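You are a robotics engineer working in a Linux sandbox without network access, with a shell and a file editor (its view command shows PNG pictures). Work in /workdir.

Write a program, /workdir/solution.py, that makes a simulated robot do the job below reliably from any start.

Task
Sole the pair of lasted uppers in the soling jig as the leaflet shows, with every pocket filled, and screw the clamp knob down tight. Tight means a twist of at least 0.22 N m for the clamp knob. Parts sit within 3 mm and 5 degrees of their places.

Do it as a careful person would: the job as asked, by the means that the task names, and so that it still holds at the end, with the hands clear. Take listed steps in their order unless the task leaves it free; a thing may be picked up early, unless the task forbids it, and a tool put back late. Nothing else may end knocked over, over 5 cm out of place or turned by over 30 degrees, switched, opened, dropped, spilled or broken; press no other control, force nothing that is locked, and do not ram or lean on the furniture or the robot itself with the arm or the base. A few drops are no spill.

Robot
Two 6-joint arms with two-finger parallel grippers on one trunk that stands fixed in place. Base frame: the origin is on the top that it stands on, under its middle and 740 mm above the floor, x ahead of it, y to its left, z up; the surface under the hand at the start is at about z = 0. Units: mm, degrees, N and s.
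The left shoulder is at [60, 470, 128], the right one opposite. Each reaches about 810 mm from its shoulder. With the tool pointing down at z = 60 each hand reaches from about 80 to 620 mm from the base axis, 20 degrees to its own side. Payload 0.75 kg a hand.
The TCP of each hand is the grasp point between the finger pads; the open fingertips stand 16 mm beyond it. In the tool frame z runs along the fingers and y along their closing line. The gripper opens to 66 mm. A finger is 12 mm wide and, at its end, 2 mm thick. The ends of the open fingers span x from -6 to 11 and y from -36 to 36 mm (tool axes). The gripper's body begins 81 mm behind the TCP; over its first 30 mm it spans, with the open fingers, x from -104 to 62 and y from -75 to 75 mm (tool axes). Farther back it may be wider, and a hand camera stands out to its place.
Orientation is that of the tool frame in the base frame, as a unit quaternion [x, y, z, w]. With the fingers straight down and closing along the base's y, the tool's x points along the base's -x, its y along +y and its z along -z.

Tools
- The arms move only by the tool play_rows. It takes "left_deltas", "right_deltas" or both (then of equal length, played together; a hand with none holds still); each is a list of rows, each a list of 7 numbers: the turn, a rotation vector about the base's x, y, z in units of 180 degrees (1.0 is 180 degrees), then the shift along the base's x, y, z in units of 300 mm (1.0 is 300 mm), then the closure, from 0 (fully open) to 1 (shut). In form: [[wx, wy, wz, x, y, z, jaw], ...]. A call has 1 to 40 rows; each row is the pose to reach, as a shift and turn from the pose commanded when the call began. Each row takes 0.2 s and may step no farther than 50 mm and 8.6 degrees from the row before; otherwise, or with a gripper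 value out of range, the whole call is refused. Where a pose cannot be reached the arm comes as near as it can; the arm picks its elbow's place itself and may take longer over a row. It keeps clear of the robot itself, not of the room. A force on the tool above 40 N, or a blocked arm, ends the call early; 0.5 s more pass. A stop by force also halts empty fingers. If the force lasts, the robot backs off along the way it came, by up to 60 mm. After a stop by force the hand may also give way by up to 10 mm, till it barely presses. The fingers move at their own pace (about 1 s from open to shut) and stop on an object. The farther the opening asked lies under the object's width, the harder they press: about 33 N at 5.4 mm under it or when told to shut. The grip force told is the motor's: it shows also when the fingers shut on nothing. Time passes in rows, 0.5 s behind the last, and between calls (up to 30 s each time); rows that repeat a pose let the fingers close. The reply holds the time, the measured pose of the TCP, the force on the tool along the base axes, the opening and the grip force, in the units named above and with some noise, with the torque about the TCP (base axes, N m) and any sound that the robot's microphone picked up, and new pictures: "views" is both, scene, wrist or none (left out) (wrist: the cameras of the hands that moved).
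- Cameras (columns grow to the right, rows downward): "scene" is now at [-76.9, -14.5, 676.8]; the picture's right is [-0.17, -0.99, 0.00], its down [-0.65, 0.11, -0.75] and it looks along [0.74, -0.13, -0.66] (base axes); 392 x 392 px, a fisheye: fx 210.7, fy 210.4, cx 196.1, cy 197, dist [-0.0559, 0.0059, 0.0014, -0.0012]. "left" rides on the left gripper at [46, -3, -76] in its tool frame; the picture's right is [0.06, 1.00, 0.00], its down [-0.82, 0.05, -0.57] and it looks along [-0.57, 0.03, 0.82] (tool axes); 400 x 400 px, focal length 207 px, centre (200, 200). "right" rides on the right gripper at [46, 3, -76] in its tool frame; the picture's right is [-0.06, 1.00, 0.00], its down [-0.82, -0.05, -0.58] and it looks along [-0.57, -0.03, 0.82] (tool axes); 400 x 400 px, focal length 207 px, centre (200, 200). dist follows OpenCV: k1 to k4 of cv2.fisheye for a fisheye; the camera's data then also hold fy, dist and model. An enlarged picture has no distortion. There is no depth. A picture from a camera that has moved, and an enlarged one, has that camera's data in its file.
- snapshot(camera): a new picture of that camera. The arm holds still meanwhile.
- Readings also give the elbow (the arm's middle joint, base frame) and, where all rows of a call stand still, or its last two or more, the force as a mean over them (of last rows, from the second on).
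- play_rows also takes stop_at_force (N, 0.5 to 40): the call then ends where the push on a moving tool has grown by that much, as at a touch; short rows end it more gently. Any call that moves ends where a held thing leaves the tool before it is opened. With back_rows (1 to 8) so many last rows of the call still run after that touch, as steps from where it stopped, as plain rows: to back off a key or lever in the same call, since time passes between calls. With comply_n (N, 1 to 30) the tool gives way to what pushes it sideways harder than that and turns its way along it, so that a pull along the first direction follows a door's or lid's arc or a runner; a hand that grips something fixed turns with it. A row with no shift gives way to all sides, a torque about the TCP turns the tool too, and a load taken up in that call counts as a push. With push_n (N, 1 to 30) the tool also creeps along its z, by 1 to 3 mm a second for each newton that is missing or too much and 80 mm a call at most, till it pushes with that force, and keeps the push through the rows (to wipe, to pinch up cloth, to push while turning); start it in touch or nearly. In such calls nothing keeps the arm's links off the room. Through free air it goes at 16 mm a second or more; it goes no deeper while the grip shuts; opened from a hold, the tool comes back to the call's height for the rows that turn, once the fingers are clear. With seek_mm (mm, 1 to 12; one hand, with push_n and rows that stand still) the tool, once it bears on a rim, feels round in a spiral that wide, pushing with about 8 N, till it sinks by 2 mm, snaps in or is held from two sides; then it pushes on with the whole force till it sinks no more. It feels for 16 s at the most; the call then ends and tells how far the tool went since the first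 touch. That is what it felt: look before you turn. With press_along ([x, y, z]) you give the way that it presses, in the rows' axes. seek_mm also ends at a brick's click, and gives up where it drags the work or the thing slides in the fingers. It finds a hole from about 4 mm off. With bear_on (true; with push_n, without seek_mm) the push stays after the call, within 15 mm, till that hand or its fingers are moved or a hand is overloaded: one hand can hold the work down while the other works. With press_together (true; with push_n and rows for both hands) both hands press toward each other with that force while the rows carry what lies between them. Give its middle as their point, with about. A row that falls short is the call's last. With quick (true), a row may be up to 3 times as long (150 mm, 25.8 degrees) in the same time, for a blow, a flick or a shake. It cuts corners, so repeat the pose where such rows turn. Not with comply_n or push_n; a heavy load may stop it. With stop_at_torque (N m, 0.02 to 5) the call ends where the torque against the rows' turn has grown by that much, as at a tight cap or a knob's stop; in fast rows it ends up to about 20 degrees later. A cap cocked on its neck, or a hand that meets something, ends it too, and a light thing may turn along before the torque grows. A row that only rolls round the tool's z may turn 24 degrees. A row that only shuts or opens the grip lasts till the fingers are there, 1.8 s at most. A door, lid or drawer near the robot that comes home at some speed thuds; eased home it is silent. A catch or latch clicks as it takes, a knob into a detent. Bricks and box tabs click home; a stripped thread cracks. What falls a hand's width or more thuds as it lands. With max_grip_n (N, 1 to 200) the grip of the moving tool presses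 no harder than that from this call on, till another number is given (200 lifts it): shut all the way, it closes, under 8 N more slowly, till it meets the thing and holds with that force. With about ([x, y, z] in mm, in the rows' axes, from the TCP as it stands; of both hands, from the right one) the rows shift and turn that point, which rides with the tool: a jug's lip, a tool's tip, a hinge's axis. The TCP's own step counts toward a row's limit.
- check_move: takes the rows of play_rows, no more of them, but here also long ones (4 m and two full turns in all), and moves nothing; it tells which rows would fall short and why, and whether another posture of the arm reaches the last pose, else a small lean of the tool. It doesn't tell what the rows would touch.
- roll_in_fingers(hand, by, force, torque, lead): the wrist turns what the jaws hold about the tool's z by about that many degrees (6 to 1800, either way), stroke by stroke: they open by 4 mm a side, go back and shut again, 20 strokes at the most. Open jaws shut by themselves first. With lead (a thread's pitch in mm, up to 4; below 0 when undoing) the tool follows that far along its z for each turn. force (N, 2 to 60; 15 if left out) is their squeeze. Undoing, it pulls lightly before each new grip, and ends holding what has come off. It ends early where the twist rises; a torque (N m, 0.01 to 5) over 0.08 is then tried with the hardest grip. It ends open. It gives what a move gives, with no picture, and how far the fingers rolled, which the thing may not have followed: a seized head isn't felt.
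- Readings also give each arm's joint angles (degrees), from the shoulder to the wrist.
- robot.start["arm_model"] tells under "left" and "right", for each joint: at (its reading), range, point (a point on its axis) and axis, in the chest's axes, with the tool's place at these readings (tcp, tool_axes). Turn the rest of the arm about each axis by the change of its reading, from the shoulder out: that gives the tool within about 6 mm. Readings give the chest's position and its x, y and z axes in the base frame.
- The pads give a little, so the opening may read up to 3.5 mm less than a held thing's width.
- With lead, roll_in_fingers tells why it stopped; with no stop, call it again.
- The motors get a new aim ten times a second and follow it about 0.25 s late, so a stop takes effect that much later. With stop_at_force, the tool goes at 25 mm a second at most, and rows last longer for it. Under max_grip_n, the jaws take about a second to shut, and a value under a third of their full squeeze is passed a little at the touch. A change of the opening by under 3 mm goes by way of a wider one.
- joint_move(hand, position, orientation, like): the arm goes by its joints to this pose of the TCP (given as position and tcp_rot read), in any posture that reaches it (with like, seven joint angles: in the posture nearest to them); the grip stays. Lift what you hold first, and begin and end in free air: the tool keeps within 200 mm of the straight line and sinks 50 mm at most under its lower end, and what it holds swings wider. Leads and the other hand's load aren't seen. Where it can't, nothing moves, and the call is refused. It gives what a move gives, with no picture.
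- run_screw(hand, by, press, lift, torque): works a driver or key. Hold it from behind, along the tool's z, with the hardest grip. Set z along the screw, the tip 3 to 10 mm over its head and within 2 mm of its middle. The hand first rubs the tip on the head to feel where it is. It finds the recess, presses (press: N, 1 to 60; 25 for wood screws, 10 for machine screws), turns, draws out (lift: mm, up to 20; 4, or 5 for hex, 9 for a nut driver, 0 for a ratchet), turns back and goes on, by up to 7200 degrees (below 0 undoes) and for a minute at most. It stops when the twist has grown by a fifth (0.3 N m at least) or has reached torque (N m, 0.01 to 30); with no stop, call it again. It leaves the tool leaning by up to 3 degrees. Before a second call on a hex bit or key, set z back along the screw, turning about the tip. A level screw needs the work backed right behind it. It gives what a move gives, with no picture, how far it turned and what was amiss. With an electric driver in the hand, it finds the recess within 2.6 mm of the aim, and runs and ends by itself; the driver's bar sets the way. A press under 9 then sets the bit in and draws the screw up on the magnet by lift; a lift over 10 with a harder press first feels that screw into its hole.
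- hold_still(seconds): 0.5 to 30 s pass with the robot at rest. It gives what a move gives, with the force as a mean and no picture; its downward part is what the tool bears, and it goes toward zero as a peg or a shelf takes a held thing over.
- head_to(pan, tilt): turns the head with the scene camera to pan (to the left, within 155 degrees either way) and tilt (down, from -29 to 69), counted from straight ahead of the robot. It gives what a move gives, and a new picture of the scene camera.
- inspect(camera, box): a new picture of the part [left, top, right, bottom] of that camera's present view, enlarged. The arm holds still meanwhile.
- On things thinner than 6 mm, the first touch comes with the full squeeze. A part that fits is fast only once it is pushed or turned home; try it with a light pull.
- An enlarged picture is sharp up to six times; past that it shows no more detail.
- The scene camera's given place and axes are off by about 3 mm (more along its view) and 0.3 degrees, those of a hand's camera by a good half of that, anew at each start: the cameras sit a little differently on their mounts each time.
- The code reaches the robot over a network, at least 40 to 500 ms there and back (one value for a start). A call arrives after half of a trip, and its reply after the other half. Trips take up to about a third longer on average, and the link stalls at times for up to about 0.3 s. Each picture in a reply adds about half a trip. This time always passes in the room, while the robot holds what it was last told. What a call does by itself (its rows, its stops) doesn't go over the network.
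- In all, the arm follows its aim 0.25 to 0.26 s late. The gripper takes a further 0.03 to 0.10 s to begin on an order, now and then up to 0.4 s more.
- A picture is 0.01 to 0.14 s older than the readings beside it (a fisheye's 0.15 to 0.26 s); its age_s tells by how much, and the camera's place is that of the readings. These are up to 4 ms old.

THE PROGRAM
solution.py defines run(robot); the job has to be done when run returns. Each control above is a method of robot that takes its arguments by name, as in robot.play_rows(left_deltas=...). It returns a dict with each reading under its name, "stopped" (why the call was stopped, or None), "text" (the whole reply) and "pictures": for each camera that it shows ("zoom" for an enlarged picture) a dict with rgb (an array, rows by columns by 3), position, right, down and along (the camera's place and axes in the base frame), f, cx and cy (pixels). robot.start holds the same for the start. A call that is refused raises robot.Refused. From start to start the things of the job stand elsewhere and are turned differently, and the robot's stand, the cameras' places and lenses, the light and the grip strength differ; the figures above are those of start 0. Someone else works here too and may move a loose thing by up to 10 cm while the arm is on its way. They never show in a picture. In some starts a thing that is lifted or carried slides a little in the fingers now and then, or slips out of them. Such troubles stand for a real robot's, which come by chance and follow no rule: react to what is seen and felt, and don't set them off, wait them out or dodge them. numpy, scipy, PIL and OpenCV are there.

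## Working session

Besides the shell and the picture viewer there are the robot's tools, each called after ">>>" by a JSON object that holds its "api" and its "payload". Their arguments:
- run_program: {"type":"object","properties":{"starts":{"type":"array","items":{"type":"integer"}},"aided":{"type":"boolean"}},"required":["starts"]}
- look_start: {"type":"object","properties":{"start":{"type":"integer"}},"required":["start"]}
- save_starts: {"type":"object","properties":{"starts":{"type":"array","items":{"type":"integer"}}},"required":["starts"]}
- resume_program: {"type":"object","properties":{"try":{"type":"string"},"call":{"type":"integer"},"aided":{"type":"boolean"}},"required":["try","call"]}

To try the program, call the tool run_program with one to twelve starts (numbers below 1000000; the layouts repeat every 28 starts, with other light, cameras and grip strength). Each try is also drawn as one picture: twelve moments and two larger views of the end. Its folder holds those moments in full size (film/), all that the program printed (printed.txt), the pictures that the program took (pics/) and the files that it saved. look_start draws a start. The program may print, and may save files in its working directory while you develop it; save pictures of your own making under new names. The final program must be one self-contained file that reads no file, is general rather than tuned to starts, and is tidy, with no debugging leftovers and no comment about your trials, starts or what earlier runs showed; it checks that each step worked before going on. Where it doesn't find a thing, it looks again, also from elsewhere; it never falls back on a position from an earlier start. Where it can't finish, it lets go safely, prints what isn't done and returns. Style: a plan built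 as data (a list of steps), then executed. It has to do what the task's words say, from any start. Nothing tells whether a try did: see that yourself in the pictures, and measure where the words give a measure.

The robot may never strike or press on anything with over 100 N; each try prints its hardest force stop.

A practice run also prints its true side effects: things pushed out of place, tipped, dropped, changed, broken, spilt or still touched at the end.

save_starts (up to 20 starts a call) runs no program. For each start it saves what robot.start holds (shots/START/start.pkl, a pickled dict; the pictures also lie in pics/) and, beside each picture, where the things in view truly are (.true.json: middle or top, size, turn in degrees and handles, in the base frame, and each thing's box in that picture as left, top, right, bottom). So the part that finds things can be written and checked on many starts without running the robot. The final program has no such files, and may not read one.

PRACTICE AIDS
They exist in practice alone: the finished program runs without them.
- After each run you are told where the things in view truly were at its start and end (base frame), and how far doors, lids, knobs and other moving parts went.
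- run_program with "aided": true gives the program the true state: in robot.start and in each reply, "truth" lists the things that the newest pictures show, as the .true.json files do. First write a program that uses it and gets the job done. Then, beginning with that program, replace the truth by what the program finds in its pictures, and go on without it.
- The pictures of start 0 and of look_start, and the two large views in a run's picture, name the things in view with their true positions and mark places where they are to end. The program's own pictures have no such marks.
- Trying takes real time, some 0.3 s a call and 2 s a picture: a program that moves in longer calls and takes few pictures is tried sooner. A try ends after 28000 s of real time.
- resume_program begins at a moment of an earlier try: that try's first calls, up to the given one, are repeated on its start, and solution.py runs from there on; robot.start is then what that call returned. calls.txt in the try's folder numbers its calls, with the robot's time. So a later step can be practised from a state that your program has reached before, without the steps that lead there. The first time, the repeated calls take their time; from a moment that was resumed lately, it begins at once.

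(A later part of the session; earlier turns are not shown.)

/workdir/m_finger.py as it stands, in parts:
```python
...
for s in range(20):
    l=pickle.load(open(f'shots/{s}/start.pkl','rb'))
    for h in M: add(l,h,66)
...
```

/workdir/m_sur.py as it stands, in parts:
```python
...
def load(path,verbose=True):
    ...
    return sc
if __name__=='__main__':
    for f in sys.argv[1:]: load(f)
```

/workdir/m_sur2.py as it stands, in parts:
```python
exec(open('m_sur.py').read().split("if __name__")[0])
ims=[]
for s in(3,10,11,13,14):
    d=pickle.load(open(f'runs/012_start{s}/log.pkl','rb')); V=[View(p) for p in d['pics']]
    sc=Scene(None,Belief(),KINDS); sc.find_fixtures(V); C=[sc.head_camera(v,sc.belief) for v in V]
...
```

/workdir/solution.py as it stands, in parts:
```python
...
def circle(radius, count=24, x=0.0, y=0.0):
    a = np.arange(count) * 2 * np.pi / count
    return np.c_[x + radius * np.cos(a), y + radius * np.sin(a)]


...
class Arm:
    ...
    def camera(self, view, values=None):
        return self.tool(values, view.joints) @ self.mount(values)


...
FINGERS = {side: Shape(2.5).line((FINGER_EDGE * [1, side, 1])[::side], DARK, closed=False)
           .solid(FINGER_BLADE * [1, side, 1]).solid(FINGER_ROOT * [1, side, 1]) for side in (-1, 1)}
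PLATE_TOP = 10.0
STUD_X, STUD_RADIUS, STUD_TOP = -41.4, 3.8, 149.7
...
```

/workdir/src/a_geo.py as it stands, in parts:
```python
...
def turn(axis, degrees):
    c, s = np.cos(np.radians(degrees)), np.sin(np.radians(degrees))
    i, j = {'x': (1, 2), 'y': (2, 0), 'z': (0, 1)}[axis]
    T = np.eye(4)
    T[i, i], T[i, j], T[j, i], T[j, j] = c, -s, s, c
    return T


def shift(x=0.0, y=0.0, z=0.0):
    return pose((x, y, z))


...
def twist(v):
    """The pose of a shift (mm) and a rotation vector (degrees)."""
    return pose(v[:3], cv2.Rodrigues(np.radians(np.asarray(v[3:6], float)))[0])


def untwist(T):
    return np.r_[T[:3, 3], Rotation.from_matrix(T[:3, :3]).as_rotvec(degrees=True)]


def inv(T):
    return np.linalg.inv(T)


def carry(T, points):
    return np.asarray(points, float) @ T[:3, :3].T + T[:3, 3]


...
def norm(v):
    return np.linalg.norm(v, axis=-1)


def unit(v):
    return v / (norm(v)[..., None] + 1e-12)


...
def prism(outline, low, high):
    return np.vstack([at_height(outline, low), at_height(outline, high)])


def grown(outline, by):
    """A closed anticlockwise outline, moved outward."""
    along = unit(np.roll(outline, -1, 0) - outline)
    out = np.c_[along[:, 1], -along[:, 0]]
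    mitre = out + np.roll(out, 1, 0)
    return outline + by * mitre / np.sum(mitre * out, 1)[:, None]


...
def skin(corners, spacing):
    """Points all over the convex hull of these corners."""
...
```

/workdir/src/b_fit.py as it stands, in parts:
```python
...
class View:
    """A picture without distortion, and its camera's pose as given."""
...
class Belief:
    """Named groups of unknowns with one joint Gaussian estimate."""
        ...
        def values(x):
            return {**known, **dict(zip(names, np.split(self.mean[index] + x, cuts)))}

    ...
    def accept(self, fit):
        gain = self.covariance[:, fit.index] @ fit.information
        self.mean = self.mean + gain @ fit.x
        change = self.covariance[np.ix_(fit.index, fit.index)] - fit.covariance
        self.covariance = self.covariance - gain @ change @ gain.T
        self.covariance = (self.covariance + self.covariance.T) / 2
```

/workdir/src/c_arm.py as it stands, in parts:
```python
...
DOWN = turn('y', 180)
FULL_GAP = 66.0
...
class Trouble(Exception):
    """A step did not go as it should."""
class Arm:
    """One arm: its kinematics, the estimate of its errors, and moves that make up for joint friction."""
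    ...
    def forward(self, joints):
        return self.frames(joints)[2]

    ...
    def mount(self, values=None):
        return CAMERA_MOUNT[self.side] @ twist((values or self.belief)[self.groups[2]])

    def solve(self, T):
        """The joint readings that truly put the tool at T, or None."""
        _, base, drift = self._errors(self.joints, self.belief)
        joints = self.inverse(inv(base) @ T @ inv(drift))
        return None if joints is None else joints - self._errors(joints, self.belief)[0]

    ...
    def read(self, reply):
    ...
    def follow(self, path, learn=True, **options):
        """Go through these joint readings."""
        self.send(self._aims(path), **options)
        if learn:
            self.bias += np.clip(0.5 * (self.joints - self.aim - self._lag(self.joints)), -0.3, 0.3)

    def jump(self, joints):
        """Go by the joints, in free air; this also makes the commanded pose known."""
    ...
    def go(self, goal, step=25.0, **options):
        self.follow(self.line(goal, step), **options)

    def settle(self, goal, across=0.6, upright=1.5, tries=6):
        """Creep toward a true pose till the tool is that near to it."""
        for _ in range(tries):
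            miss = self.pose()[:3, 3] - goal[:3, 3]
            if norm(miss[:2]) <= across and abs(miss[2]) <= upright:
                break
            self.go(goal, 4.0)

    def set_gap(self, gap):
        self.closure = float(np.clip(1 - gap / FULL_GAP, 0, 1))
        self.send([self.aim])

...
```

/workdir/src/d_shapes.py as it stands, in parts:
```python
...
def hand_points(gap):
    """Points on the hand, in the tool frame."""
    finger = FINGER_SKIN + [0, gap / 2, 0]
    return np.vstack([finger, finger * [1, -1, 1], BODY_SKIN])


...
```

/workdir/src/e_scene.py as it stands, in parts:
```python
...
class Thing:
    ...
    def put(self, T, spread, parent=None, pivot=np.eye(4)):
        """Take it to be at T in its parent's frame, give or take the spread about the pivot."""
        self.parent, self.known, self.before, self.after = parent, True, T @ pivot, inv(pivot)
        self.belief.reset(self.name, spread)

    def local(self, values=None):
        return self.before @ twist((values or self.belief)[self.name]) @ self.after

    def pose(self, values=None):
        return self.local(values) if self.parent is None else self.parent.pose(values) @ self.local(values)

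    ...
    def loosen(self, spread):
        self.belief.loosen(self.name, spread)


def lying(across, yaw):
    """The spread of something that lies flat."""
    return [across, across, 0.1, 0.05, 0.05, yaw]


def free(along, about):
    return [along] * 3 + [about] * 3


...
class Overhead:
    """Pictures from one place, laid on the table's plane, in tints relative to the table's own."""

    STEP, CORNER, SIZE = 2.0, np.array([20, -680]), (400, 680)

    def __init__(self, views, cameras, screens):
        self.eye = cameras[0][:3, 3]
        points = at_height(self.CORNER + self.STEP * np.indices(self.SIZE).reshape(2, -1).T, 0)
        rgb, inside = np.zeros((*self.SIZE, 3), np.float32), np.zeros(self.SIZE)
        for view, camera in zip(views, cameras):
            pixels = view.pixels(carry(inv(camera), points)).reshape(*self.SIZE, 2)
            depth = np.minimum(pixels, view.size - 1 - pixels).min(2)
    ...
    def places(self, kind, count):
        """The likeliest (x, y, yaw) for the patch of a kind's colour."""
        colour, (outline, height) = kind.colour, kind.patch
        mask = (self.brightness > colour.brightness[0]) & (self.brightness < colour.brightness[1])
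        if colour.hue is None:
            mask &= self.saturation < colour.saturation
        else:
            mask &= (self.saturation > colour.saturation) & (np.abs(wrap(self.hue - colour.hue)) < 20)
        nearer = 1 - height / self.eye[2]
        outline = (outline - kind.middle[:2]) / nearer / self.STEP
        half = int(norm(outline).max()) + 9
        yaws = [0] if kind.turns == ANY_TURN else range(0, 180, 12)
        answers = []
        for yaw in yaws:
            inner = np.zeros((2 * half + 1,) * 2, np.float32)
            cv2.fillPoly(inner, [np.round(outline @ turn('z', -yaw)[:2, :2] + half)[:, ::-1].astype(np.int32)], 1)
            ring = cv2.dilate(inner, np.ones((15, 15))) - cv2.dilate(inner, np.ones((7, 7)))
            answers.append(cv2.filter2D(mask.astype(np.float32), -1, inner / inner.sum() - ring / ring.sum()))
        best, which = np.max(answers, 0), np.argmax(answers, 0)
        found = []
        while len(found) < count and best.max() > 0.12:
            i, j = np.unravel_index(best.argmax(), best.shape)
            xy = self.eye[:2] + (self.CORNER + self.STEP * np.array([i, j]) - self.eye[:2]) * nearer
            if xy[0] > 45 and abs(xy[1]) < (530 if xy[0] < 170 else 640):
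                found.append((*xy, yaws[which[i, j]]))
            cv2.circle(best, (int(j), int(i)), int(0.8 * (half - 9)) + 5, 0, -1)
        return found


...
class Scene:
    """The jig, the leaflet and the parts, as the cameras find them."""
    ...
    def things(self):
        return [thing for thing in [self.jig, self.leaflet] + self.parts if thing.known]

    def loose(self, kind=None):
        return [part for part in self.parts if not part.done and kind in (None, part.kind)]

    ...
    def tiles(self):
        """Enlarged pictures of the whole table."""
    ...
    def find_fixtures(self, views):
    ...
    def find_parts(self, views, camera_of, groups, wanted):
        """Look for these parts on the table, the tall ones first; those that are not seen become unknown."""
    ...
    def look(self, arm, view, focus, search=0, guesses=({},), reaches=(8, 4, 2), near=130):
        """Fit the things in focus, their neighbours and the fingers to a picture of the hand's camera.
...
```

```bash
cd /workdir && python - <<'E'
s=open('src/e_scene.py').read()
s=s.replace("np.array([20, -680]), (400, 680)","np.array([-60, -680]), (440, 680)")
s=s.replace("if xy[0] > 45 and abs(xy[1]) < (530 if xy[0] < 170 else 640):","if abs(xy[1]) < np.interp(xy[0], [0, 60, 150, 220], [380, 380, 540, 640]) and norm(xy) > 55:")
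open('src/e_scene.py','w').write(s)
E
cat > src/f_plan.py <<'E'


# ---------------------------------------------------------------- choosing grips and ways

Grasp = namedtuple('Grasp', 'tool width cost')
Choice = namedtuple('Choice', 'cost arm grasp pick_turn place_turn')
LEANS = (0, -6, 6, -12, 12, -20, 20, -28, 28)


def grasps(kind):
    """The tool poses, in a kind's own frame, that it can be held with."""
    result = []
    for grip in kind.grips:
        for lean in LEANS:
            R = turn('z', grip.yaw) @ DOWN @ turn('y', lean)
            tips = carry(R, FINGERTIP)
            middle = [*tips.mean(0)[:2], tips[:, 2].min()]
            tool = shift(grip.x, grip.y, grip.tips) @ shift(*np.negative(middle)) @ R
            result.append(Grasp(tool, grip.width, grip.cost + (lean / 15) ** 2))
    return result


def station_cost(arm, ground, points, T, rise):
    """How awkward it is for the tool to come down to T from that much higher."""
    slack = arm.slack(arm.solve(T))
    if slack < 0:
        return np.inf
    room = ground.room(carry(T, points))
    if room < 0:
        return np.inf
    slack = min(slack, arm.slack(arm.solve(shift(z=rise) @ T)))
    return 12 / (1 + room) + 20 / (4 + slack) if slack >= 0 else np.inf


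def stations(arm, ground, kind, T, rise, chosen=None):
    """For each grasp of a part at T: its least cost over the part's turns, and that turn."""
    result = []
    for grasp in chosen or grasps(kind):
        points = hand_points(grasp.width + 5)
        result.append(min((station_cost(arm, ground, points, T @ turn('z', t) @ grasp.tool, rise), t) for t in kind.turns))
    return result


def best_choice(arm, kind, picks, places, chosen=None):
    return min((Choice(grasp.cost + pick[0] + place[0], arm, grasp, pick[1], place[1])
                for grasp, pick, place in zip(chosen or grasps(kind), picks, places)), key=lambda choice: choice.cost)


def cheapest(kind, costs, count=4):
    """The few grasps that suit a station best, with their entries."""
    pairs = sorted(zip(grasps(kind), costs), key=lambda pair: pair[0].cost + pair[1][0])[:count]
    return [grasp for grasp, _ in pairs], [entry for _, entry in pairs]


def relay(arms, ground, part, picks, places):
    """The best way to move a part to a free spot from which it can be put in its place: (cost, choice, spot)."""
    kind, best = part.kind, (np.inf, None, None)
    first = min(arms, key=lambda arm: min(picks[arm]))
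    second = min(arms, key=lambda arm: min(places[arm]))
    first_grasps, first_picks = cheapest(kind, picks[first])
    second_grasps, second_places = cheapest(kind, places[second])
    middle = (first.shoulder[1] + second.shoulder[1]) * 0.3
    spots = sorted(((x, y) for x in range(110, 440, 30) for y in range(-420, 421, 30)), key=lambda p: np.hypot(p[0] - 200, p[1] - middle))
    yaws = [0] if kind.turns == ANY_TURN else range(0, 360 // len(kind.turns), 45)
    margin, tried = skin(prism(grown(kind.blocks[0][0], 6), 1, 3), 6), 0
    for spot in (flat(x, y, 0, yaw) for x, y in spots for yaw in yaws):
        if ground.room(carry(spot, margin)) < 11:
            continue
        choice = best_choice(first, kind, first_picks, stations(first, ground, kind, spot, 30, first_grasps), first_grasps)
        onward = best_choice(second, kind, stations(second, ground, kind, spot, 30, second_grasps), second_places, second_grasps)
        best = min(best, (choice.cost + onward.cost, choice, spot), key=lambda entry: entry[0])
        tried += 1
        if tried >= 12 * len(yaws):
            break
    return best


def raised(arm, T, height, pull=0.0):
    """The joints for the tool at least this high above T, drawn toward the shoulder as far as it takes."""
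    toward = np.r_[unit(arm.shoulder[:2] - T[:2, 3]), 0]
    for extra in range(0, 200, 10):
        joints = arm.solve(shift(*(toward * (pull + extra))) @ shift(z=max(0.0, height - T[2, 3])) @ T)
        if arm.slack(joints) >= -2:
            return joints
    return None


def between(arm, a, b):
    """Evenly spaced joints from a (left out) to b."""
    tools = [arm.forward(a + (b - a) * share) for share in np.linspace(0, 1, 7)]
    steps = np.array([untwist(inv(one) @ other) for one, other in zip(tools, tools[1:])])
    count = int(6 * max(norm(steps[:, :3]).max() / 38, norm(steps[:, 3:]).max() / 7)) + 1
    return [a + (b - a) * (k + 1) / count for k in range(count)]


def route(arm, ground, points, goal):
    """The lowest way to these joints on which the points (tool frame) keep clear of everything."""
    start, end = arm.pose(), arm.pose(joints=goal)
    ends = [carry(T, points[::40]) for T in (start, end)]
    best, lowest = (-np.inf, None), min(start[2, 3], end[2, 3])
    ways = [(height, pull) for height in (0, 90, 120, 150, 180, 215, 250, 300) for pull in (0, 70, 150) if not 0 < height < lowest]
    for height, pull in sorted(ways, key=lambda way: way[0] + way[1]):
        corners = [arm.joints, raised(arm, start, height, pull), raised(arm, end, height, pull), goal]
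        if any(corner is None for corner in corners):
            continue
        path = [joints for a, b in zip(corners, corners[1:]) if norm(a - b) > 0.3 for joints in between(arm, a, b) + [b]] or [goal]
        spare = 0.0
        for a, b in zip([arm.joints] + path, path):
            for share in (0.33, 0.67, 1.0):
                T = arm.pose(joints=a + (b - a) * share)
                away = min(norm(carry(T, points[::40]) - there).max() for there in ends)
                need = np.clip((away - 12) / 4, 0, 15)
                if need:
                    spare = min(spare, ground.room(carry(shift(z=-need) @ T, points)) - min(need, 11))
            if spare <= best[0]:
                break
        if spare > -1:
            return path
        best = max(best, (spare, path), key=lambda entry: entry[0])
    if best[0] < -7:
        raise Trouble('there is no clear way')
    return best[1]
E
cat > src/g_job.py <<'E'


# ---------------------------------------------------------------- the job

Step = namedtuple('Step', 'action name kind base seat entry', defaults=[None] * 4)
"""Put a part of a kind on the base at the seat (in the base's frame); it is guided over the last entry mm."""


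def soling_plan():
    def pocket(side, centre):
        return shift(centre[0], centre[1] * SIDES[side], MIDSOLE_BED - POCKET_DEPTH)

    steps = [Step('place', f'{side} outsole', OUTSOLE[side], 'jig', shift(2.4, 62 * sign, PLATE_TOP), 6)
             for side, sign in SIDES.items()]
    steps += [Step('place', f'{side} midsole', MIDSOLE[side], f'{side} outsole', shift(z=OUTSOLE_FLOOR), 6) for side in SIDES]
    steps += [Step('place', f'{side} {kind.name}', kind, f'{side} midsole', pocket(side, centre), POCKET_DEPTH)
              for side in SIDES for kind, centre in ((SHANK, SHANK_POCKET), (LIGHT, LIGHT_POCKET))]
    steps += [Step('place', f'{side} {where} pad', PAD, f'{side} midsole', pocket(side, centre), POCKET_DEPTH)
              for side in SIDES for where, centre in zip(('heel', 'outer', 'inner'), ROUND_POCKETS)]
    steps += [Step('place', f'{side} upper', UPPER[side], f'{side} midsole', shift(z=MIDSOLE_BED), 6) for side in SIDES]
    steps += [Step('place', f'{side} cap', CAP, f'{side} upper', shift(NECK_X, 0, NECK_TOP - 10), 10) for side in SIDES]
    steps += [Step('place', 'press bar', BAR, 'jig', flat(STUD_X, 0, 122, 90), STUD_TOP - 122)]
    return steps


PLAN = soling_plan()


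class Job:
    """Carries out the steps of the plan."""

    def __init__(self, robot):
        self.robot, self.belief = robot, Belief()
        self.arms = [Arm(robot, side, self.belief) for side in SIDES]
        self.scene = Scene(robot, self.belief, [step.kind for step in PLAN if step.kind] + [KNOB])
        self.placed = {'jig': self.scene.jig}

    # getting about

    def held(self, arm):
        return next((part for part in self.scene.parts if part.known and part.parent is arm), None)

    @staticmethod
    def rest(arm):
        return arm.solve(shift(230, 560 * SIDES[arm.side], 330) @ DOWN)

    def park(self, arm):
        if norm(arm.joints - self.rest(arm)) > 10:
            self.drive(arm, self.rest(arm))

    def drive(self, arm, joints):
        part = self.held(arm)
        points = hand_points(max(arm.gap, FULL_GAP * (1 - arm.closure)))
        if part:
            points = np.vstack([points, carry(part.local(), part.kind.skin)])
        arm.follow(route(arm, self.scene.ground(part), points, joints))

    def travel(self, arm, T):
        """Go to T, or as near as the arm reaches, with the other arm out of the way."""
        for other in self.arms:
            if other is not arm:
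                self.park(other)
        joints = raised(arm, T, 0)
        if joints is None:
            raise Trouble('the pose is out of reach')
        self.drive(arm, joints)

    # finding things

    def survey(self):
        scene = self.scene
        views = scene.tiles()
        if not scene.jig.known:
            scene.find_fixtures(views)
        scene.find_parts(views, scene.head_camera, ['head'], scene.loose())

    def prepare(self):
        for arm in self.arms:
            arm.jump(self.rest(arm))
        self.survey()
        for arm in self.arms:
            self.calibrate(arm)

    def calibrate(self, arm):
        """Learn the arm's errors from looks at the jig in various postures."""
        sign, jig, ground, count = SIDES[arm.side], self.scene.jig, self.scene.ground(), 0
        for yaw, lean, bearing, distance in ((0, 10, -40, 340), (80, 15, -100, 340), (-60, 22, -60, 320), (-140, 22, -50, 320),
                                             (30, 25, -30, 320), (-100, 12, -60, 330), (120, 22, -70, 320), (-30, 28, -90, 320)):
            R = turn('z', sign * bearing) @ turn('y', -lean) @ turn('z', sign * (yaw - bearing)) @ DOWN
            eye = carry(jig.pose(), [0, 10 * sign, 10]) - distance * carry(R, [-0.2, 0, 0.98])
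            T = shift(*(eye - carry(R, arm.mount()[:3, 3]))) @ R
            if count == 5 or arm.slack(arm.solve(T)) < 0 or ground.room(carry(shift(z=-20) @ T, hand_points(FULL_GAP))) < 15:
                continue
            self.travel(arm, T)
            view = arm.view()
            if not count:
                self.fit_mount(arm, view)
            rolls = [{(arm.groups[0], 5): roll} for roll in ((0,) if count else (-5, 0, 5))]
            fit = self.scene.look(arm, view, [jig], 24 if count else 40, rolls, (10, 5, 3, 2), near=0)
            if fit.score[jig] > 0.5:
                self.belief.accept(fit)
                count += 1
        if count < 2:
            raise Trouble(f'the {arm.side} hand does not see the jig')

    def fit_mount(self, arm, view):
        def layout_from(values):
            return [(view, FINGERS[s], inv(arm.mount(values)) @ shift(y=s * arm.gap / 2), True) for s in (-1, 1)]

        depths = [{(arm.groups[2], 2): z} for z in (-6, -3, 0, 3, 6)]
        self.belief.accept(self.belief.fit(arm.groups[2:], layout_from, guesses=depths))

    def observe(self, arm, focus, close=False, search=0, least=0.45):
        """Look at these things with the hand's camera and take in what is seen."""
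        view = arm.view((90, 90, 310, 310) if close else None)
        for reach in sorted({search, 30}):
            fit = self.scene.look(arm, view, focus, reach)
            unseen = [thing for thing in focus if fit.score[thing] < least and (fit.count[thing] > 12 or thing is focus[0])]
            if not unseen:
                self.belief.accept(fit)
                return fit
        raise Trouble(f'the {unseen[0].kind.name} is not where it should be')

    # picking and placing

    def choose(self, step):
        """The part for a step, how to move it, and a spot on the table if it has to be set down on the way."""
        target, options = self.placed[step.base].pose() @ step.seat, []
        parts = [part for part in self.scene.loose(step.kind) if part.known]
        if not parts:
            raise Trouble(f'no {step.kind.name} is in sight')
        ground = self.scene.ground()
        places = {arm: stations(arm, ground, step.kind, shift(z=self.standoff(step)) @ target, step.entry + 6) for arm in self.arms}
        for part in parts:
            ground = self.scene.ground(part)
            picks = {arm: stations(arm, ground, step.kind, part.pose(), 30) for arm in self.arms}
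            choice = min((best_choice(arm, step.kind, picks[arm], places[arm]) for arm in self.arms), key=lambda c: c.cost)
            outward = np.sign(step.seat[1, 3] + self.placed[step.base].local()[1, 3]) * part.pose()[1, 3] / 300
            options.append((choice.cost - outward, part, choice, ground, picks))
        cost, part, choice, ground, picks = min(options, key=lambda option: (option[0], min(min(p) for p in option[4].values())))
        if cost > 16:
            detour, first_leg, spot = relay(self.arms, ground, part, picks, places)
            if detour < cost + 4:
                return part, first_leg, spot
        if cost == np.inf:
            raise Trouble(f'the {step.kind.name} cannot be reached')
        return part, choice, None

    @staticmethod
    def standoff(step):
        """How far above its seat a part is let go: the fingertips cannot follow it into a pocket."""
        return step.entry - step.kind.grips[0].tips + 0.6 if step.entry == step.kind.height else 0.0

    def pick(self, part, choice):
        arm, grasp = choice.arm, choice.grasp

        def goal(height=0.0):
            return shift(z=height) @ part.pose() @ turn('z', choice.pick_turn) @ grasp.tool

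        room = self.scene.ground(part).room(carry(goal(), hand_points(grasp.width + 5)))
        arm.closure = max(0.0, 1 - (grasp.width + 5 + np.clip(room - 1, 0, 7)) / FULL_GAP)
        above = part.kind.height - part.kind.grips[0].tips + 7
        self.travel(arm, goal(above + 60))
        part.loosen(lying(3, 3))
        self.observe(arm, [part], search=20)
        arm.go(goal(above))
        part.loosen(lying(1, 1))
        self.observe(arm, [part])
        arm.settle(goal(above), 0.8, 3)
        arm.go(goal(), 4)
        arm.settle(goal(), 2, 0.8, 3)
        found = inv(arm.pose()) @ part.pose() @ turn('z', choice.pick_turn)
        arm.set_gap(0)
        if not grasp.width - 4.5 < arm.gap < grasp.width + 2.5:
            raise Trouble(f'the fingers did not close on the {part.kind.name}')
        pivot = grasp.tool @ shift(*FINGERTIP.mean(0))
        miss = untwist(inv(pivot) @ grasp.tool @ found @ pivot) * [1, 0, 1, 0.5, 1, 0]
        part.put(inv(grasp.tool) @ pivot @ twist(miss) @ inv(pivot), [1.2, 0.7, 1.2, 1.5, 2, 2], arm, pivot)
        arm.go(shift(z=25) @ arm.pose(), 8)

    def put_down(self, part, choice, base, seat, entry, standoff=0.0):
        """Set the held part on its seat in the base (None: on the table), and let go."""
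        arm = choice.arm
        focus = [part] + ([base] if base else [])

        def target():
            return (base.pose() if base else shift()) @ seat @ turn('z', choice.place_turn)

        def goal(height):
            return shift(z=height) @ target() @ inv(part.local())

        def observe(close=False):
            part.loosen(free(0.5, 0.7))
            self.observe(arm, focus, close)

        self.travel(arm, goal(entry + 30))
        if base and base is not self.scene.jig:
            base.loosen(lying(0.3, 0.3))
        observe()
        for attempt in range(4):
            arm.go(goal(entry + 5), 8)
            observe(part.kind.turns != (0,))
            arm.settle(goal(entry + 4), 0.5, 2)
            arm.go(goal(standoff - 1.5), 3, learn=False)
            observe(part.kind.turns != (0,))
            miss = untwist(inv(target()) @ part.pose())
            print('   miss', miss.round(1), arm.force)
            if miss[2] < standoff + 2:
                break
        else:
            raise Trouble(f'the {part.kind.name} does not go into its place')
        arm.set_gap(choice.grasp.width + 5)
        part.put(seat @ turn('z', choice.place_turn), [0.5, 0.5, 2, 2, 2, 1.5], base)
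        arm.go(shift(z=45) @ arm.pose(), 8)
        self.observe(arm, [part], least=0.0)
        print('   rests', self.belief[part.name].round(1))

    def place(self, step):
        part, choice, spot = self.choose(step)
        if spot is not None:
            self.pick(part, choice)
            self.put_down(part, choice, None, spot, 0)
            part, choice, _ = self.choose(step)
        self.pick(part, choice)
        self.put_down(part, choice, self.placed[step.base], step.seat, step.entry, self.standoff(step))
        part.done, self.placed[step.name] = True, part


def run(robot):
    job = Job(robot)
    job.prepare()
    for step in PLAN:
        getattr(job, step.action)(step)
E
cat > m_plan.py <<'E'
exec(open('m_sur.py').read().split("if __name__")[0])
import os
for s in map(int,sys.argv[1:]):
    class R: start=pickle.load(open(f'shots/{s}/start.pkl','rb'))
    job=Job(R); V=[View(p) for p in pickle.load(open(f'runs/012_start{s}/log.pkl','rb'))['pics']]
    job.scene.tiles=lambda:V; job.survey(); print('start',s,[p.name for p in job.scene.parts if not p.known])
    for step in PLAN:
        t0=time.time()
        try:
          while 1:
            part,c,spot=job.choose(step); T=part.pose()@turn('z',c.pick_turn)@c.grasp.tool; g=job.scene.ground(part); P=hand_points(c.grasp.width+5)
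            W=(spot if spot is not None else shift(z=job.standoff(step))@job.placed[step.base].pose()@step.seat)@turn('z',c.place_turn)@c.grasp.tool
            print(f'  {step.name:17s} {c.arm.side:5s} cost {c.cost:4.1f} lean {np.degrees(np.arccos(-T[2,2])):2.0f} w {c.grasp.width:.0f} room {g.room(carry(T,P))},{g.room(carry(W,P))} slack {c.arm.slack(c.arm.solve(T)):.0f},{c.arm.slack(c.arm.solve(W)):.0f}',T[:2,3].round(),'' if spot is None else f'RELAY {spot[:2,3]}',f'{time.time()-t0:.1f}s')
            if spot is None: break
            part.put(spot,lying(1,1))
        except Trouble as e: print('  ',step.name,'TROUBLE',e); part=[p for p in job.scene.loose(step.kind)][0]
        part.put(step.seat,lying(1,1),job.placed[step.base]); part.done=True; job.placed[step.name]=part
E
(python m_plan.py 0 > /tmp/a.txt 2>&1 &  python m_plan.py 11 > /tmp/b.txt 2>&1; wait); cat /tmp/a.txt /tmp/b.txt
```

```text
start 0 []
  left outsole      left  cost  2.8 lean  6 w 55 room 15,15 slack 29,32 [169. 302.]  0.3s
  right outsole     right cost  2.9 lean  0 w 55 room 15,11 slack 42,24 [ 351. -151.]  0.3s
  left midsole      left  cost  2.7 lean  6 w 53 room 15,15 slack 37,33 [506. 469.]  0.3s
  right midsole     right cost  2.9 lean  6 w 53 room 15,15 slack 47,21 [ 383. -255.]  0.3s
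  left arch shank   left  cost  2.8 lean  0 w 34 room 15,11 slack 33,35 [295. 432.]  0.2s
  left heel light   left  cost  3.3 lean 12 w 18 room 15,11 slack 41,43 [443. 208.]  0.3s
  right arch shank  right cost  2.8 lean  0 w 34 room 15,15 slack 28,25 [ 274. -470.]  0.2s
  right heel light  right cost  3.7 lean 12 w 18 room 15,8 slack 52,29 [ 239. -200.]  0.2s
  left heel pad     left  cost  4.8 lean  6 w 18 room 15,3 slack 44,36 [109. 135.]  3.3s
  left outer pad    left  cost  4.2 lean  0 w 18 room 15,4 slack 36,33 [323. 477.]  2.4s
  left inner pad    left  cost  4.2 lean 12 w 18 room 15,6 slack 30,35 [190. -56.]  1.8s
  right heel pad    right cost  5.1 lean  6 w 18 room 15,3 slack 42,23 [ 252. -289.]  1.4s
  right outer pad   right cost  4.5 lean  0 w 18 room 15,4 slack 30,21 [  91. -247.]  1.1s
  right inner pad   right cost  4.3 lean 12 w 18 room 15,6 slack 38,24 [232. -36.]  0.9s
  left upper        left  cost  2.3 lean  0 w 18 room 15,15 slack 51,46 [298. 251.]  0.1s
  right upper       right cost  2.5 lean  0 w 18 room 15,15 slack 38,33 [ 277. -391.]  0.2s
  left cap          left  cost  3.3 lean  0 w 28 room 15,6 slack 45,44 [172.  69.]  0.3s
  right cap         right cost  3.5 lean  0 w 28 room 15,6 slack 39,34 [ 126. -161.]  0.2s
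  press bar         right cost  4.2 lean 12 w 28 room 15,8 slack 24,29 [ 572. -222.]  0.1s
start 11 []
   left outsole TROUBLE the left outsole cannot be reached
  right outsole     right cost  2.8 lean  6 w 55 room 11,15 slack 44,36 [ 386. -242.]  0.5s
  left midsole      left  cost  3.6 lean  6 w 53 room 11,15 slack 33,14 [491. 203.]  0.5s
  right midsole     right cost  2.5 lean  6 w 53 room 15,15 slack 48,37 [ 358. -342.]  0.3s
  left arch shank   right cost  2.9 lean  0 w 34 room 15,15 slack 36,18 [  51. -197.]  0.5s
  left heel light   left  cost  4.0 lean 12 w 18 room 11,11 slack 21,30 [232. -26.]  0.3s
  right arch shank  right cost  7.5 lean 28 w 14 room 15,8 slack 12,25 [ 79. 196.]  0.2s
  right heel light  right cost  3.9 lean 12 w 18 room 11,11 slack 22,42 [  26. -306.]  0.2s
  left heel pad     right cost  5.1 lean  6 w 18 room 15,3 slack 44,21 [ 166. -195.]  2.6s
  left outer pad    left  cost  4.8 lean  0 w 18 room 15,4 slack 45,12 [456. 413.]  1.8s
  left inner pad    right cost  4.7 lean  6 w 18 room 15,4 slack 29,21 [ 256. -405.]  1.5s
  right heel pad    right cost  4.8 lean 12 w 18 room 15,4 slack 38,37 [ 238. -291.]  1.5s
  right outer pad   right cost  5.8 lean 12 w 18 room 15,4 slack 10,32 [125. 146.]  1.0s
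  right inner pad   left  cost  2.5 lean  0 w 18 room 15,15 slack 34,40 [301. 427.] RELAY [140.  30.] 3.1s
  right inner pad   right cost  4.1 lean 12 w 18 room 15,6 slack 36,39 [140.  30.]  3.7s
  left upper        left  cost  2.5 lean  0 w 18 room 15,15 slack 51,26 [293. 276.]  0.1s
  right upper       right cost  2.3 lean  0 w 18 room 15,15 slack 49,48 [ 474. -556.]  0.1s
  left cap          left  cost  3.6 lean  0 w 28 room 15,6 slack 42,26 [ 53. 109.]  0.2s
  right cap         right cost  3.5 lean  0 w 28 room 15,6 slack 26,44 [ 265. -473.]  0.1s
  press bar         right cost  3.0 lean  0 w 28 room 15,11 slack 24,38 [ 588. -430.]  0.1s
```

```bash
cd /workdir && cat > t_dev.py <<'E'
import pickle, time, traceback, copy
np.set_printoptions(precision=2, suppress=True, linewidth=200)
LOG, STATE, _look, _run, _tiles = [], dict(step='prep', n=0), Scene.look, run, Scene.tiles
def _draw(fit, view, text):
    im = cv2.resize(np.clip(view.rgb[..., ::-1], 0, 255).astype(np.uint8), None, fx=1.5, fy=1.5, interpolation=cv2.INTER_CUBIC)
    for e, (f, w) in zip(fit.edges, fit.picks):
        for u, k in zip(e.pixels, w):
            cv2.circle(im, tuple(np.round(((u + .5) * 1.5 - .5) * 16).astype(int)), 14, (0, 255, 0) if k > .4 else (0, 0, 255), -1, cv2.LINE_AA, 4)
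    cv2.putText(im, text, (3, 14), 0, .5, (0, 255, 255))
    return im
def look(self, arm, view, focus, *a, **k):
    fit = _look(self, arm, view, focus, *a, **k); STATE['n'] += 1; n = STATE['n']
    txt = ' '.join(f'{t.name[-11:]}:{fit.score[t]:.2f}/{fit.count[t]:.0f}' for t in focus)
    d = untwist(inv(arm.pose()) @ arm.pose(fit.values))
    print(f'  L{n} {txt} sur {fit.surprise:.1f} arm {d[:3].round(1)} own {(fit.values[focus[0].name] - self.belief[focus[0].name]).round(1)}')
    cv2.imwrite(f'L{n:03d}.jpg', _draw(fit, view, f'{n} {STATE["step"]} {txt}'))
    LOG.append(dict(n=n, step=STATE['step'], view={**view.__dict__, 'rgb': view.rgb.astype(np.uint8)}, cam=arm.camera(fit.values), tool=arm.pose(fit.values), gap=arm.gap, side=arm.side, joints=arm.joints,
                    focus=[t.name for t in focus], things={t.name: (t.kind.name, t.pose(fit.values)) for t in self.things()}))
    return fit
def tiles(self):
    v = _tiles(self); LOG.append(dict(n=-1, tiles=[{**t.__dict__, 'rgb': t.rgb.astype(np.uint8)} for t in v])); return v
Scene.look, Scene.tiles = look, tiles
def _wrap(cls, name, after):
    old = getattr(cls, name)
    def new(self, *a, **k):
        r = old(self, *a, **k); after(self, r, *a, **k); return r
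    setattr(cls, name, new)
_wrap(Arm, 'set_gap', lambda s, r, g: print(f'  gap {g:.1f} -> {s.gap} {s.grip}N z {s.pose()[2,3]:.1f} F {s.force}'))
_wrap(Job, 'choose', lambda s, r, step, *a: print(f'  choice {r[0].name} {r[0].pose()[:2,3].round()} {r[1].arm.side} cost {r[1].cost:.1f} w {r[1].grasp.width:.0f} lean {np.degrees(np.arccos(min(1,-r[1].grasp.tool[2,2]))):.0f}', 'RELAY' if r[2] is not None else ''))
class Counting:
    def __init__(s, r): s.r, s.start, s.Refused, s.calls, s.clock = r, r.start, r.Refused, 0, 0
    def __getattr__(s, name):
        def f(**k):
            rep = getattr(s.r, name)(**k); s.calls += 1; s.clock = rep.get('clock', s.clock)
            for key in rep:
                if 'sound' in key or 'hear' in key: print('  SOUND', rep[key])
            if rep.get('stopped'): print('  STOP', name, rep['stopped'])
            if name == 'roll_in_fingers': print(rep['text'][:400])
            return rep
        return f
def _step(name):
    old = getattr(Job, name)
    def new(self, step):
        STATE['step'] = step.name; print(f'== {step.name} call {self.robot.calls} t {self.robot.clock:.0f}')
        if step.name == STOP: raise SystemExit
        return old(self, step)
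    setattr(Job, name, new)
for _n in {s.action for s in PLAN}: _step(_n)
def run(robot):
    robot = Counting(robot); t0 = time.time()
    try: _run(robot)
    except SystemExit: pass
    except Exception: traceback.print_exc(file=__import__('sys').stdout)
    print('END calls', robot.calls, 't', robot.clock, 'real', round(time.time() - t0))
    pickle.dump(LOG, open('log.pkl', 'wb'))
E
cat > mk.py <<'E'
import sys,glob
# mk.py [extra file | python statement]... -> solution.py from src/*.py
s=''.join(open(f).read() for f in sorted(glob.glob('src/*.py')))
for e in sys.argv[1:]: s+='\n\n'+(open(e).read() if e.endswith('.py') else e+'\n')
open('solution.py','w').write(s); compile(s,'solution.py','exec'); print(len(s.splitlines()),'lines')
E
cat > L.py <<'E'
import sys,glob,subprocess
# L.py run n n n ... [cols]: sheet of look pictures
import cv2,numpy as np
d=glob.glob(f'/workdir/runs/{sys.argv[1]}*')[0]; ns=[]
for a in sys.argv[2:]:
    ns+=list(range(int(a.split('-')[0]),int(a.split('-')[-1])+1))
ims=[cv2.imread(f'{d}/L{n:03d}.jpg') for n in ns]; ims=[i for i in ims if i is not None]; cols=3 if len(ims)<=6 else 4
S=600 if cols==3 else 450; ims=[cv2.resize(i,(S,S),interpolation=cv2.INTER_AREA) for i in ims]
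cols=min(cols,len(ims))
while len(ims)%cols: ims.append(np.zeros_like(ims[0]))
cv2.imwrite('/tmp/m.png',np.vstack([np.hstack(ims[i:i+cols]) for i in range(0,len(ims),cols)]))
E
python mk.py t_dev.py "STOP='right arch shank'"
```

```text
1511 lines
```

>>> {"api": "run_program", "payload": {"starts": [0]}}

```text
start 0: the program ran to its end; ended at 302 s after 179 calls; force stops 0; side effects: none; picture: runs/013_start0/film.png
truly, at the start (base frame, mm): left outsole middle [169.0, 303.0, 5.0], turned -84.0 degrees; left midsole middle [506.0, 463.0, 11.0], turned 36.0 degrees; lasted left upper middle [311.0, 294.0, 41.0], turned 77.0 degrees; cushion pad middle [191.0, -60.0, 5.0], turned -138.0 degrees; cushion pad middle [321.0, 474.0, 5.0], turned -79.0 degrees; heel light middle [445.0, 204.0, 5.0], turned 13.0 degrees; arch shank middle [292.0, 429.0, 5.0], turned 92.0 degrees; press cap middle [174.0, 69.0, 9.0], turned -106.0 degrees; right outsole middle [348.0, -154.0, 5.0], turned 8.0 degrees; right midsole middle [381.0, -260.0, 11.0], turned 15.0 degrees; lasted right upper middle [319.0, -397.0, 41.0], turned -4.0 degrees; cushion pad middle [232.0, -40.0, 5.0], turned -152.0 degrees; cushion pad middle [250.0, -296.0, 5.0], turned 46.0 degrees; heel light middle [233.0, -208.0, 5.0], turned 122.0 degrees; arch shank middle [271.0, -474.0, 5.0], turned -98.0 degrees; press cap middle [125.0, -168.0, 9.0], turned 60.0 degrees
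truly, at the end (base frame, mm): left midsole middle [362.0, 91.0, 27.0], turned 0.0 degrees; lasted left upper middle [311.0, 294.0, 41.0], turned 77.0 degrees; cushion pad middle [321.0, 474.0, 5.0], turned -79.0 degrees; heel light middle [334.0, 92.0, 27.0], turned -1.0 degrees; arch shank middle [366.0, 92.0, 27.0], turned 0.0 degrees; press cap middle [174.0, 69.0, 9.0], turned -106.0 degrees; right midsole middle [363.0, -31.0, 29.0], turned 0.0 degrees; lasted right upper middle [319.0, -397.0, 41.0], turned -4.0 degrees; cushion pad middle [250.0, -296.0, 5.0], turned 46.0 degrees; arch shank middle [271.0, -474.0, 5.0], turned -98.0 degrees; press cap middle [125.0, -168.0, 9.0], turned 60.0 degrees; press bar middle [575.0, -226.0, 6.0], turned -160.0 degrees; clamp knob middle [225.0, -148.0, 9.0], turned 78.0 degrees; soling leaflet middle [593.0, 99.0, 133.0], turned -91.0 degrees; left cavity frame middle [388.0, -789.0, 14.0], turned -90.0 degrees
 2.6 arm [ 0.1  0.1 -0.7] own [ 0.2  0.1 -0.1  0.  -0.1  0.1]
  gap 0.0 -> 55.6 33.1N z 28.8 F [-3.39 -2.62  3.4 ]
  L37 t midsole 3:0.83/482 t outsole 1:0.00/0 sur 1.5 arm [-0.   0.3  0. ] own [ 0.1  0.  -0.4 -0.6 -0.7 -0. ]
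  L38 t midsole 3:0.87/481 t outsole 1:0.00/0 sur 0.8 arm [ 0.1 -0.   0.1] own [-0.  -0.   0.  -0.1  0.1  0. ]
  L39 t midsole 3:0.88/480 t outsole 1:0.00/0 sur 2.3 arm [-0.1 -0.1  0.1] own [-0.1  0.   0.1 -0.1 -1.6  0. ]
   miss [ 1.1  0.3  0.2  0.4 -1.5 -0.1] [0.6 2.2 5.2]
  gap 58.3 -> 58.2 0.0N z 45.9 F [-3.71 -5.46 -0.77]
  L40 t midsole 3:0.84/404 sur 2.3 arm [-0.  0.  0.] own [ 0.5  0.  -0.3  1.7 -1.6  0. ]
   rests [ 0.5  0.  -0.3  1.7 -1.6  0. ]
== left arch shank call 137 t 238
  choice arch shank 4 [290. 433.] left cost 2.8 w 34 lean 0 
  L41 rch shank 4:0.98/32 sur 0.5 arm [-0.3  0.1 -0. ] own [-0.5  1.   0.  -0.  -0.  -0.3]
  L42 rch shank 4:0.99/45 sur 0.5 arm [ 0.   0.  -0.1] own [ 0.  -0.4 -0.  -0.   0.   0.2]
  gap 0.0 -> 32.8 33.1N z 21.2 F [ 2.19 -0.12  7.32]
  L43 rch shank 4:0.92/31 t midsole 2:0.82/284 sur 5.8 arm [-0.6  0.9 -0.3] own [-0.6  0.   0.4 -0.2 -0.4  0.2]
  L44 rch shank 4:1.00/55 t midsole 2:0.70/416 sur 3.8 arm [-0.2 -0.1 -0.1] own [-0.4 -0.   1.2  0.2 -1.  -0.1]
  L45 rch shank 4:1.00/25 t midsole 2:0.60/388 sur 2.2 arm [ 0.1 -0.1 -0.1] own [ 0.  -0.   0.   0.1 -0.  -0.1]
   miss [1.3 0.8 7.7 0.6 0.2 0.2] [ 2.8 -2.7  6.2]
  gap 38.8 -> 38.7 0.0N z 51.3 F [ 2.65 -2.55  5.  ]
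  L46 rch shank 4:0.00/0 sur 2.5 arm [-0.2  0.1  0.4] own [0. 0. 0. 0. 0. 0.]
   rests [0. 0. 0. 0. 0. 0.]
== left heel light call 158 t 271
  choice heel light 5 [442. 209.] left cost 3.7 w 18 lean 12 
  L47 eel light 5:0.76/27 sur 1.9 arm [0.7 0.5 0.4] own [ 0.1 -0.   0.  -0.   0.   0.9]
  L48 eel light 5:0.86/41 sur 0.6 arm [-0.   0.1  0.1] own [ 0.6  0.   0.  -0.   0.  -0.1]
  gap 0.0 -> 16.7 33.3N z 19.2 F [ 3.78 -1.45  6.18]
  L49 eel light 5:0.97/22 t midsole 2:0.68/265 sur 3.6 arm [ 0.7  0.7 -0.3] own [1.8 0.3 0.9 0.  0.1 0.1]
  L50 eel light 5:0.82/42 t midsole 2:0.61/307 sur 2.9 arm [ 0.2 -0.3 -0.3] own [-0.2 -0.2  0.6  0.1 -0.8 -0.2]
  L51 eel light 5:0.72/25 t midsole 2:0.55/315 sur 4.4 arm [-0.1  0.5 -0.2] own [ 0.  -0.2  0.   0.2  0.  -0.1]
   miss [ 1.7  1.7  6.6 -0.1 -0.4  0.1] [ 0.5 -0.3  8.1]
  gap 22.8 -> 22.7 0.2N z 49.1 F [0.41 0.05 7.6 ]
  L52 eel light 5:0.00/0 sur 2.5 arm [ 0.2 -0.1  0.5] own [0. 0. 0. 0. 0. 0.]
   rests [0. 0. 0. 0. 0. 0.]
== right arch shank call 179 t 302
END calls 179 t 301.9 real 287
```

```bash
cd /workdir && head -75 runs/013_start0/printed.txt && python L.py 013 11-16 23-24 26-29
```

```text
  L1 jig:0.93/345 sur 1.4 arm [-6.8 10.9  1.8] own [-0.  0. -0. -0. -0. -0.]
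  L2 jig:0.94/320 sur 1.2 arm [0.3 0.7 0. ] own [-0. -0. -0. -0. -0.  0.]
  L3 jig:0.92/352 sur 2.1 arm [-0.1  0.8  1.4] own [-0. -0.  0.  0.  0.  0.]
  L4 jig:0.91/355 sur 1.5 arm [-0.3  0.7 -0.3] own [ 0. -0. -0.  0. -0.  0.]
  L5 jig:0.86/347 sur 1.5 arm [-0.  1. -0.] own [-0. -0. -0. -0.  0.  0.]
  L6 jig:0.88/363 sur 1.1 arm [-0.5  1.7  0.4] own [-0.  -0.1 -0.   0.  -0.   0. ]
  L7 jig:0.89/310 sur 1.3 arm [-0.3 -1.2  0.1] own [ 0. -0.  0. -0.  0.  0.]
  L8 jig:0.86/354 sur 1.0 arm [0.4 0.6 0.3] own [ 0. -0.  0. -0. -0.  0.]
  L9 jig:0.89/356 sur 0.9 arm [-0.4  0.2  0.1] own [ 0. -0.  0.  0.  0.  0.]
  L10 jig:0.88/343 sur 1.1 arm [-0.6 -0.2  0.2] own [-0. -0.  0.  0.  0. -0.]
== left outsole call 30 t 82
  choice left outsole 0 [169. 307.] left cost 2.8 w 55 lean 6 
  L11 t outsole 0:0.67/242 sur 3.0 arm [-0.9  0.9  1.9] own [-0.8 -1.8  0.1  0.   0.   0. ]
  L12 t outsole 0:0.74/290 sur 1.0 arm [ 0.   0.2 -0.2] own [-0.2 -0.3  0.   0.   0.   0.4]
  gap 0.0 -> 55.8 32.9N z 18.9 F [-0.6   0.18  7.3 ]
  L13 t outsole 0:0.86/277 jig:0.88/105 sur 3.0 arm [0.2 1.1 1.2] own [-0.8  0.1  0.5 -2.3 -1.3  0.5]
  L14 t outsole 0:0.79/277 jig:0.84/136 sur 1.7 arm [0.1 0.2 0. ] own [-0.1 -0.1  0.  -0.6 -0.1  0. ]
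  L15 t outsole 0:0.80/278 jig:0.83/153 sur 2.6 arm [ 0.   0.1 -0.1] own [-0.4 -0.   0.1 -0.3 -1.5 -0.1]
   miss [ 1.1 -1.2  3.1 -0.1 -1.6  0.2] [ 5.2 -4.9 15.8]
  L16 t outsole 0:0.80/279 jig:0.84/149 sur 1.2 arm [-0.1 -0.1 -0. ] own [-0.1 -0.   0.1 -0.  -0.4  0. ]
  L17 t outsole 0:0.79/279 jig:0.93/154 sur 2.0 arm [ 0.   0.2 -0.1] own [-0.   0.   0.1 -0.  -0.4 -0.1]
   miss [-0.6 -0.3  2.  -0.3 -0.5 -0.1] [ 1.9 -1.6  8.4]
  gap 60.2 -> 60.5 0.1N z 30.6 F [-3.7   4.37  3.03]
  L18 t outsole 0:0.62/272 sur 3.1 arm [0.  0.  0.4] own [-0.8 -0.   2.7 -1.3  0.5  0.6]
   rests [-0.8 -0.   2.7 -1.3  0.5  0.6]
== right outsole call 61 t 125
  choice right outsole 1 [ 347. -150.] right cost 2.9 w 55 lean 0 
  L19 t outsole 1:0.74/220 sur 2.3 arm [-0.5  0.5  0.7] own [-1.  -0.   0.2 -0.  -0.  -0.1]
  L20 t outsole 1:0.79/276 sur 1.5 arm [-0.  -0.4 -0.3] own [ 0.4 -0.   0.  -0.  -0.  -0.1]
  gap 0.0 -> 56.0 32.7N z 20.8 F [1.49 1.17 5.78]
  L21 t outsole 1:0.88/267 jig:0.89/69 sur 2.9 arm [ 0.4  0.2 -0.7] own [ 0.3  0.1  0.2  1.7 -0.5 -0.6]
  L22 t outsole 1:0.85/268 jig:0.75/109 sur 2.0 arm [ 0.2 -0.  -0. ] own [ 0.2 -0.   0.   0.4 -0.2  0. ]
  L23 t outsole 1:0.80/268 jig:0.73/134 sur 2.2 arm [-0.2 -0.2  0. ] own [-0.   0.   0.   0.1 -1.4  0. ]
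   miss [ 0.7  0.5  2.9  0.4 -1.5  0.2] [-6.3 -6.5  5.2]
  L24 t outsole 1:0.86/270 jig:0.79/124 sur 0.8 arm [-0.  -0.   0.1] own [ 0.2  0.   0.1  0.3 -0.1 -0. ]
  L25 t outsole 1:0.82/270 jig:0.79/133 sur 2.2 arm [-0.1 -0.1 -0. ] own [-0.2  0.   0.1  0.1 -1.4  0.1]
   miss [ 1.   0.6  2.9  0.3 -1.6 -0.1] [-2.3 -1.5  6.9]
  L26 t outsole 1:0.86/271 jig:0.79/132 sur 0.9 arm [-0.1 -0.   0.1] own [ 0.1  0.   0.1  0.1 -0.6  0. ]
  L27 t outsole 1:0.84/271 jig:0.85/135 sur 1.0 arm [-0.1 -0.1 -0. ] own [-0.   0.   0.1  0.3 -0.5  0.1]
   miss [-0.3 -0.5  1.9 -0.1 -0.7  0.2] [-3.1 -4.7  5.5]
  gap 60.2 -> 60.2 0.1N z 35.0 F [-2.4  -3.48 -0.91]
  L28 t outsole 1:0.71/250 sur 2.9 arm [-0.1 -0.2  0.5] own [-0.2 -0.8  1.3 -1.3 -0.4  0.1]
   rests [-0.2 -0.8  1.3 -1.3 -0.4  0.1]
== left midsole call 96 t 171
  choice left midsole 2 [500. 467.] left cost 2.7 w 53 lean 6 
  L29 t midsole 2:0.86/346 sur 1.8 arm [ 0.7  0.1 -1.8] own [ 2.8 -0.3 -0.1 -0.  -0.  -0.1]
  L30 t midsole 2:0.91/459 sur 1.9 arm [ 0.5 -0.1 -0.5] own [ 0.  -0.1 -0.1 -0.  -0.1  0. ]
  gap 0.0 -> 55.3 33.4N z 29.3 F [ 4.99 -0.12  7.39]
  L31 t midsole 2:0.86/464 t outsole 0:0.00/0 sur 1.5 arm [ 0.2  0.3 -0.2] own [ 0.8  0.2 -0.1  0.2 -0.3  0.3]
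  L32 t midsole 2:0.87/464 t outsole 0:0.00/0 sur 1.3 arm [ 0.1  0.2 -0.1] own [ 0.  -0.  -0.   0.1  0.1  0. ]
  L33 t midsole 2:0.88/466 t outsole 0:0.00/0 sur 1.6 arm [ 0.1 -0.2  0.1] own [ 0.   0.  -0.1  0.1  0.2  0. ]
   miss [ 0.3 -0.4  1.2 -0.1  0.2 -0.2] [ 2.1 -2.4  6.3]
  gap 58.3 -> 58.5 0.0N z 46.0 F [ 2.05 -2.71  4.67]
  L34 t midsole 2:0.80/400 sur 2.8 arm [-0.1 -0.2  0.3] own [ 0.2  0.2 -2.3 -2.6  0.  -0.7]
   rests [ 0.2  0.2 -2.3 -2.6  0.  -0.7]
== right midsole call 116 t 206
  choice right midsole 3 [ 378. -255.] right cost 2.9 w 53 lean 6 
  L35 t midsole 3:0.87/361 sur 2.6 arm [ 0.1  0.1 -1.4] own [ 0.1 -2.1 -0.1 -0.  -0.  -0.9]
  L36 t midsole 3:0.93/462 sur 2.6 arm [ 0.1  0.1 -0.7] own [ 0.2  0.1 -0.1  0.  -0.1  0.1]
  gap 0.0 -> 55.6 33.1N z 28.8 F [-3.39 -2.62  3.4 ]
  L37 t midsole 3:0.83/482 t outsole 1:0.00/0 sur 1.5 arm [-0.   0.3  0. ] own [ 0.1  0.  -0.4 -0.6 -0.7 -0. ]
  L38 t midsole 3:0.87/481 t outsole 1:0.00/0 sur 0.8 arm [ 0.1 -0.   0.1] own [-0.  -0.   0.  -0.1  0.1  0. ]
  L39 t midsole 3:0.88/480 t outsole 1:0.00/0 sur 2.3 arm [-0.1 -0.1  0.1] own [-0.1  0.   0.1 -0.1 -1.6  0. ]
   miss [ 1.1  0.3  0.2  0.4 -1.5 -0.1] [0.6 2.2 5.2]
  gap 58.3 -> 58.2 0.0N z 45.9 F [-3.71 -5.46 -0.77]
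  L40 t midsole 3:0.84/404 sur 2.3 arm [-0.  0.  0.] own [ 0.5  0.  -0.3  1.7 -1.6  0. ]
   rests [ 0.5  0.  -0.3  1.7 -1.6  0. ]
== left arch shank call 137 t 238
  choice arch shank 4 [290. 433.] left cost 2.8 w 34 lean 0 
  L41 rch shank 4:0.98/32 sur 0.5 arm [-0.3  0.1 -0. ] own [-0.5  1.   0.  -0.  -0.  -0.3]
  L42 rch shank 4:0.99/45 sur 0.5 arm [ 0.   0.  -0.1] own [ 0.  -0.4 -0.  -0.   0.   0.2]
  gap 0.0 -> 32.8 33.1N z 21.2 F [ 2.19 -0.12  7.32]
  L43 rch shank 4:0.92/31 t midsole 2:0.82/284 sur 5.8 arm [-0.6  0.9 -0.3] own [-0.6  0.   0.4 -0.2 -0.4  0.2]
  L44 rch shank 4:1.00/55 t midsole 2:0.70/416 sur 3.8 arm [-0.2 -0.1 -0.1] own [-0.4 -0.   1.2  0.2 -1.  -0.1]
  L45 rch shank 4:1.00/25 t midsole 2:0.60/388 sur 2.2 arm [ 0.1 -0.1 -0.1] own [ 0.  -0.   0.   0.1 -0.  -0.1]
```

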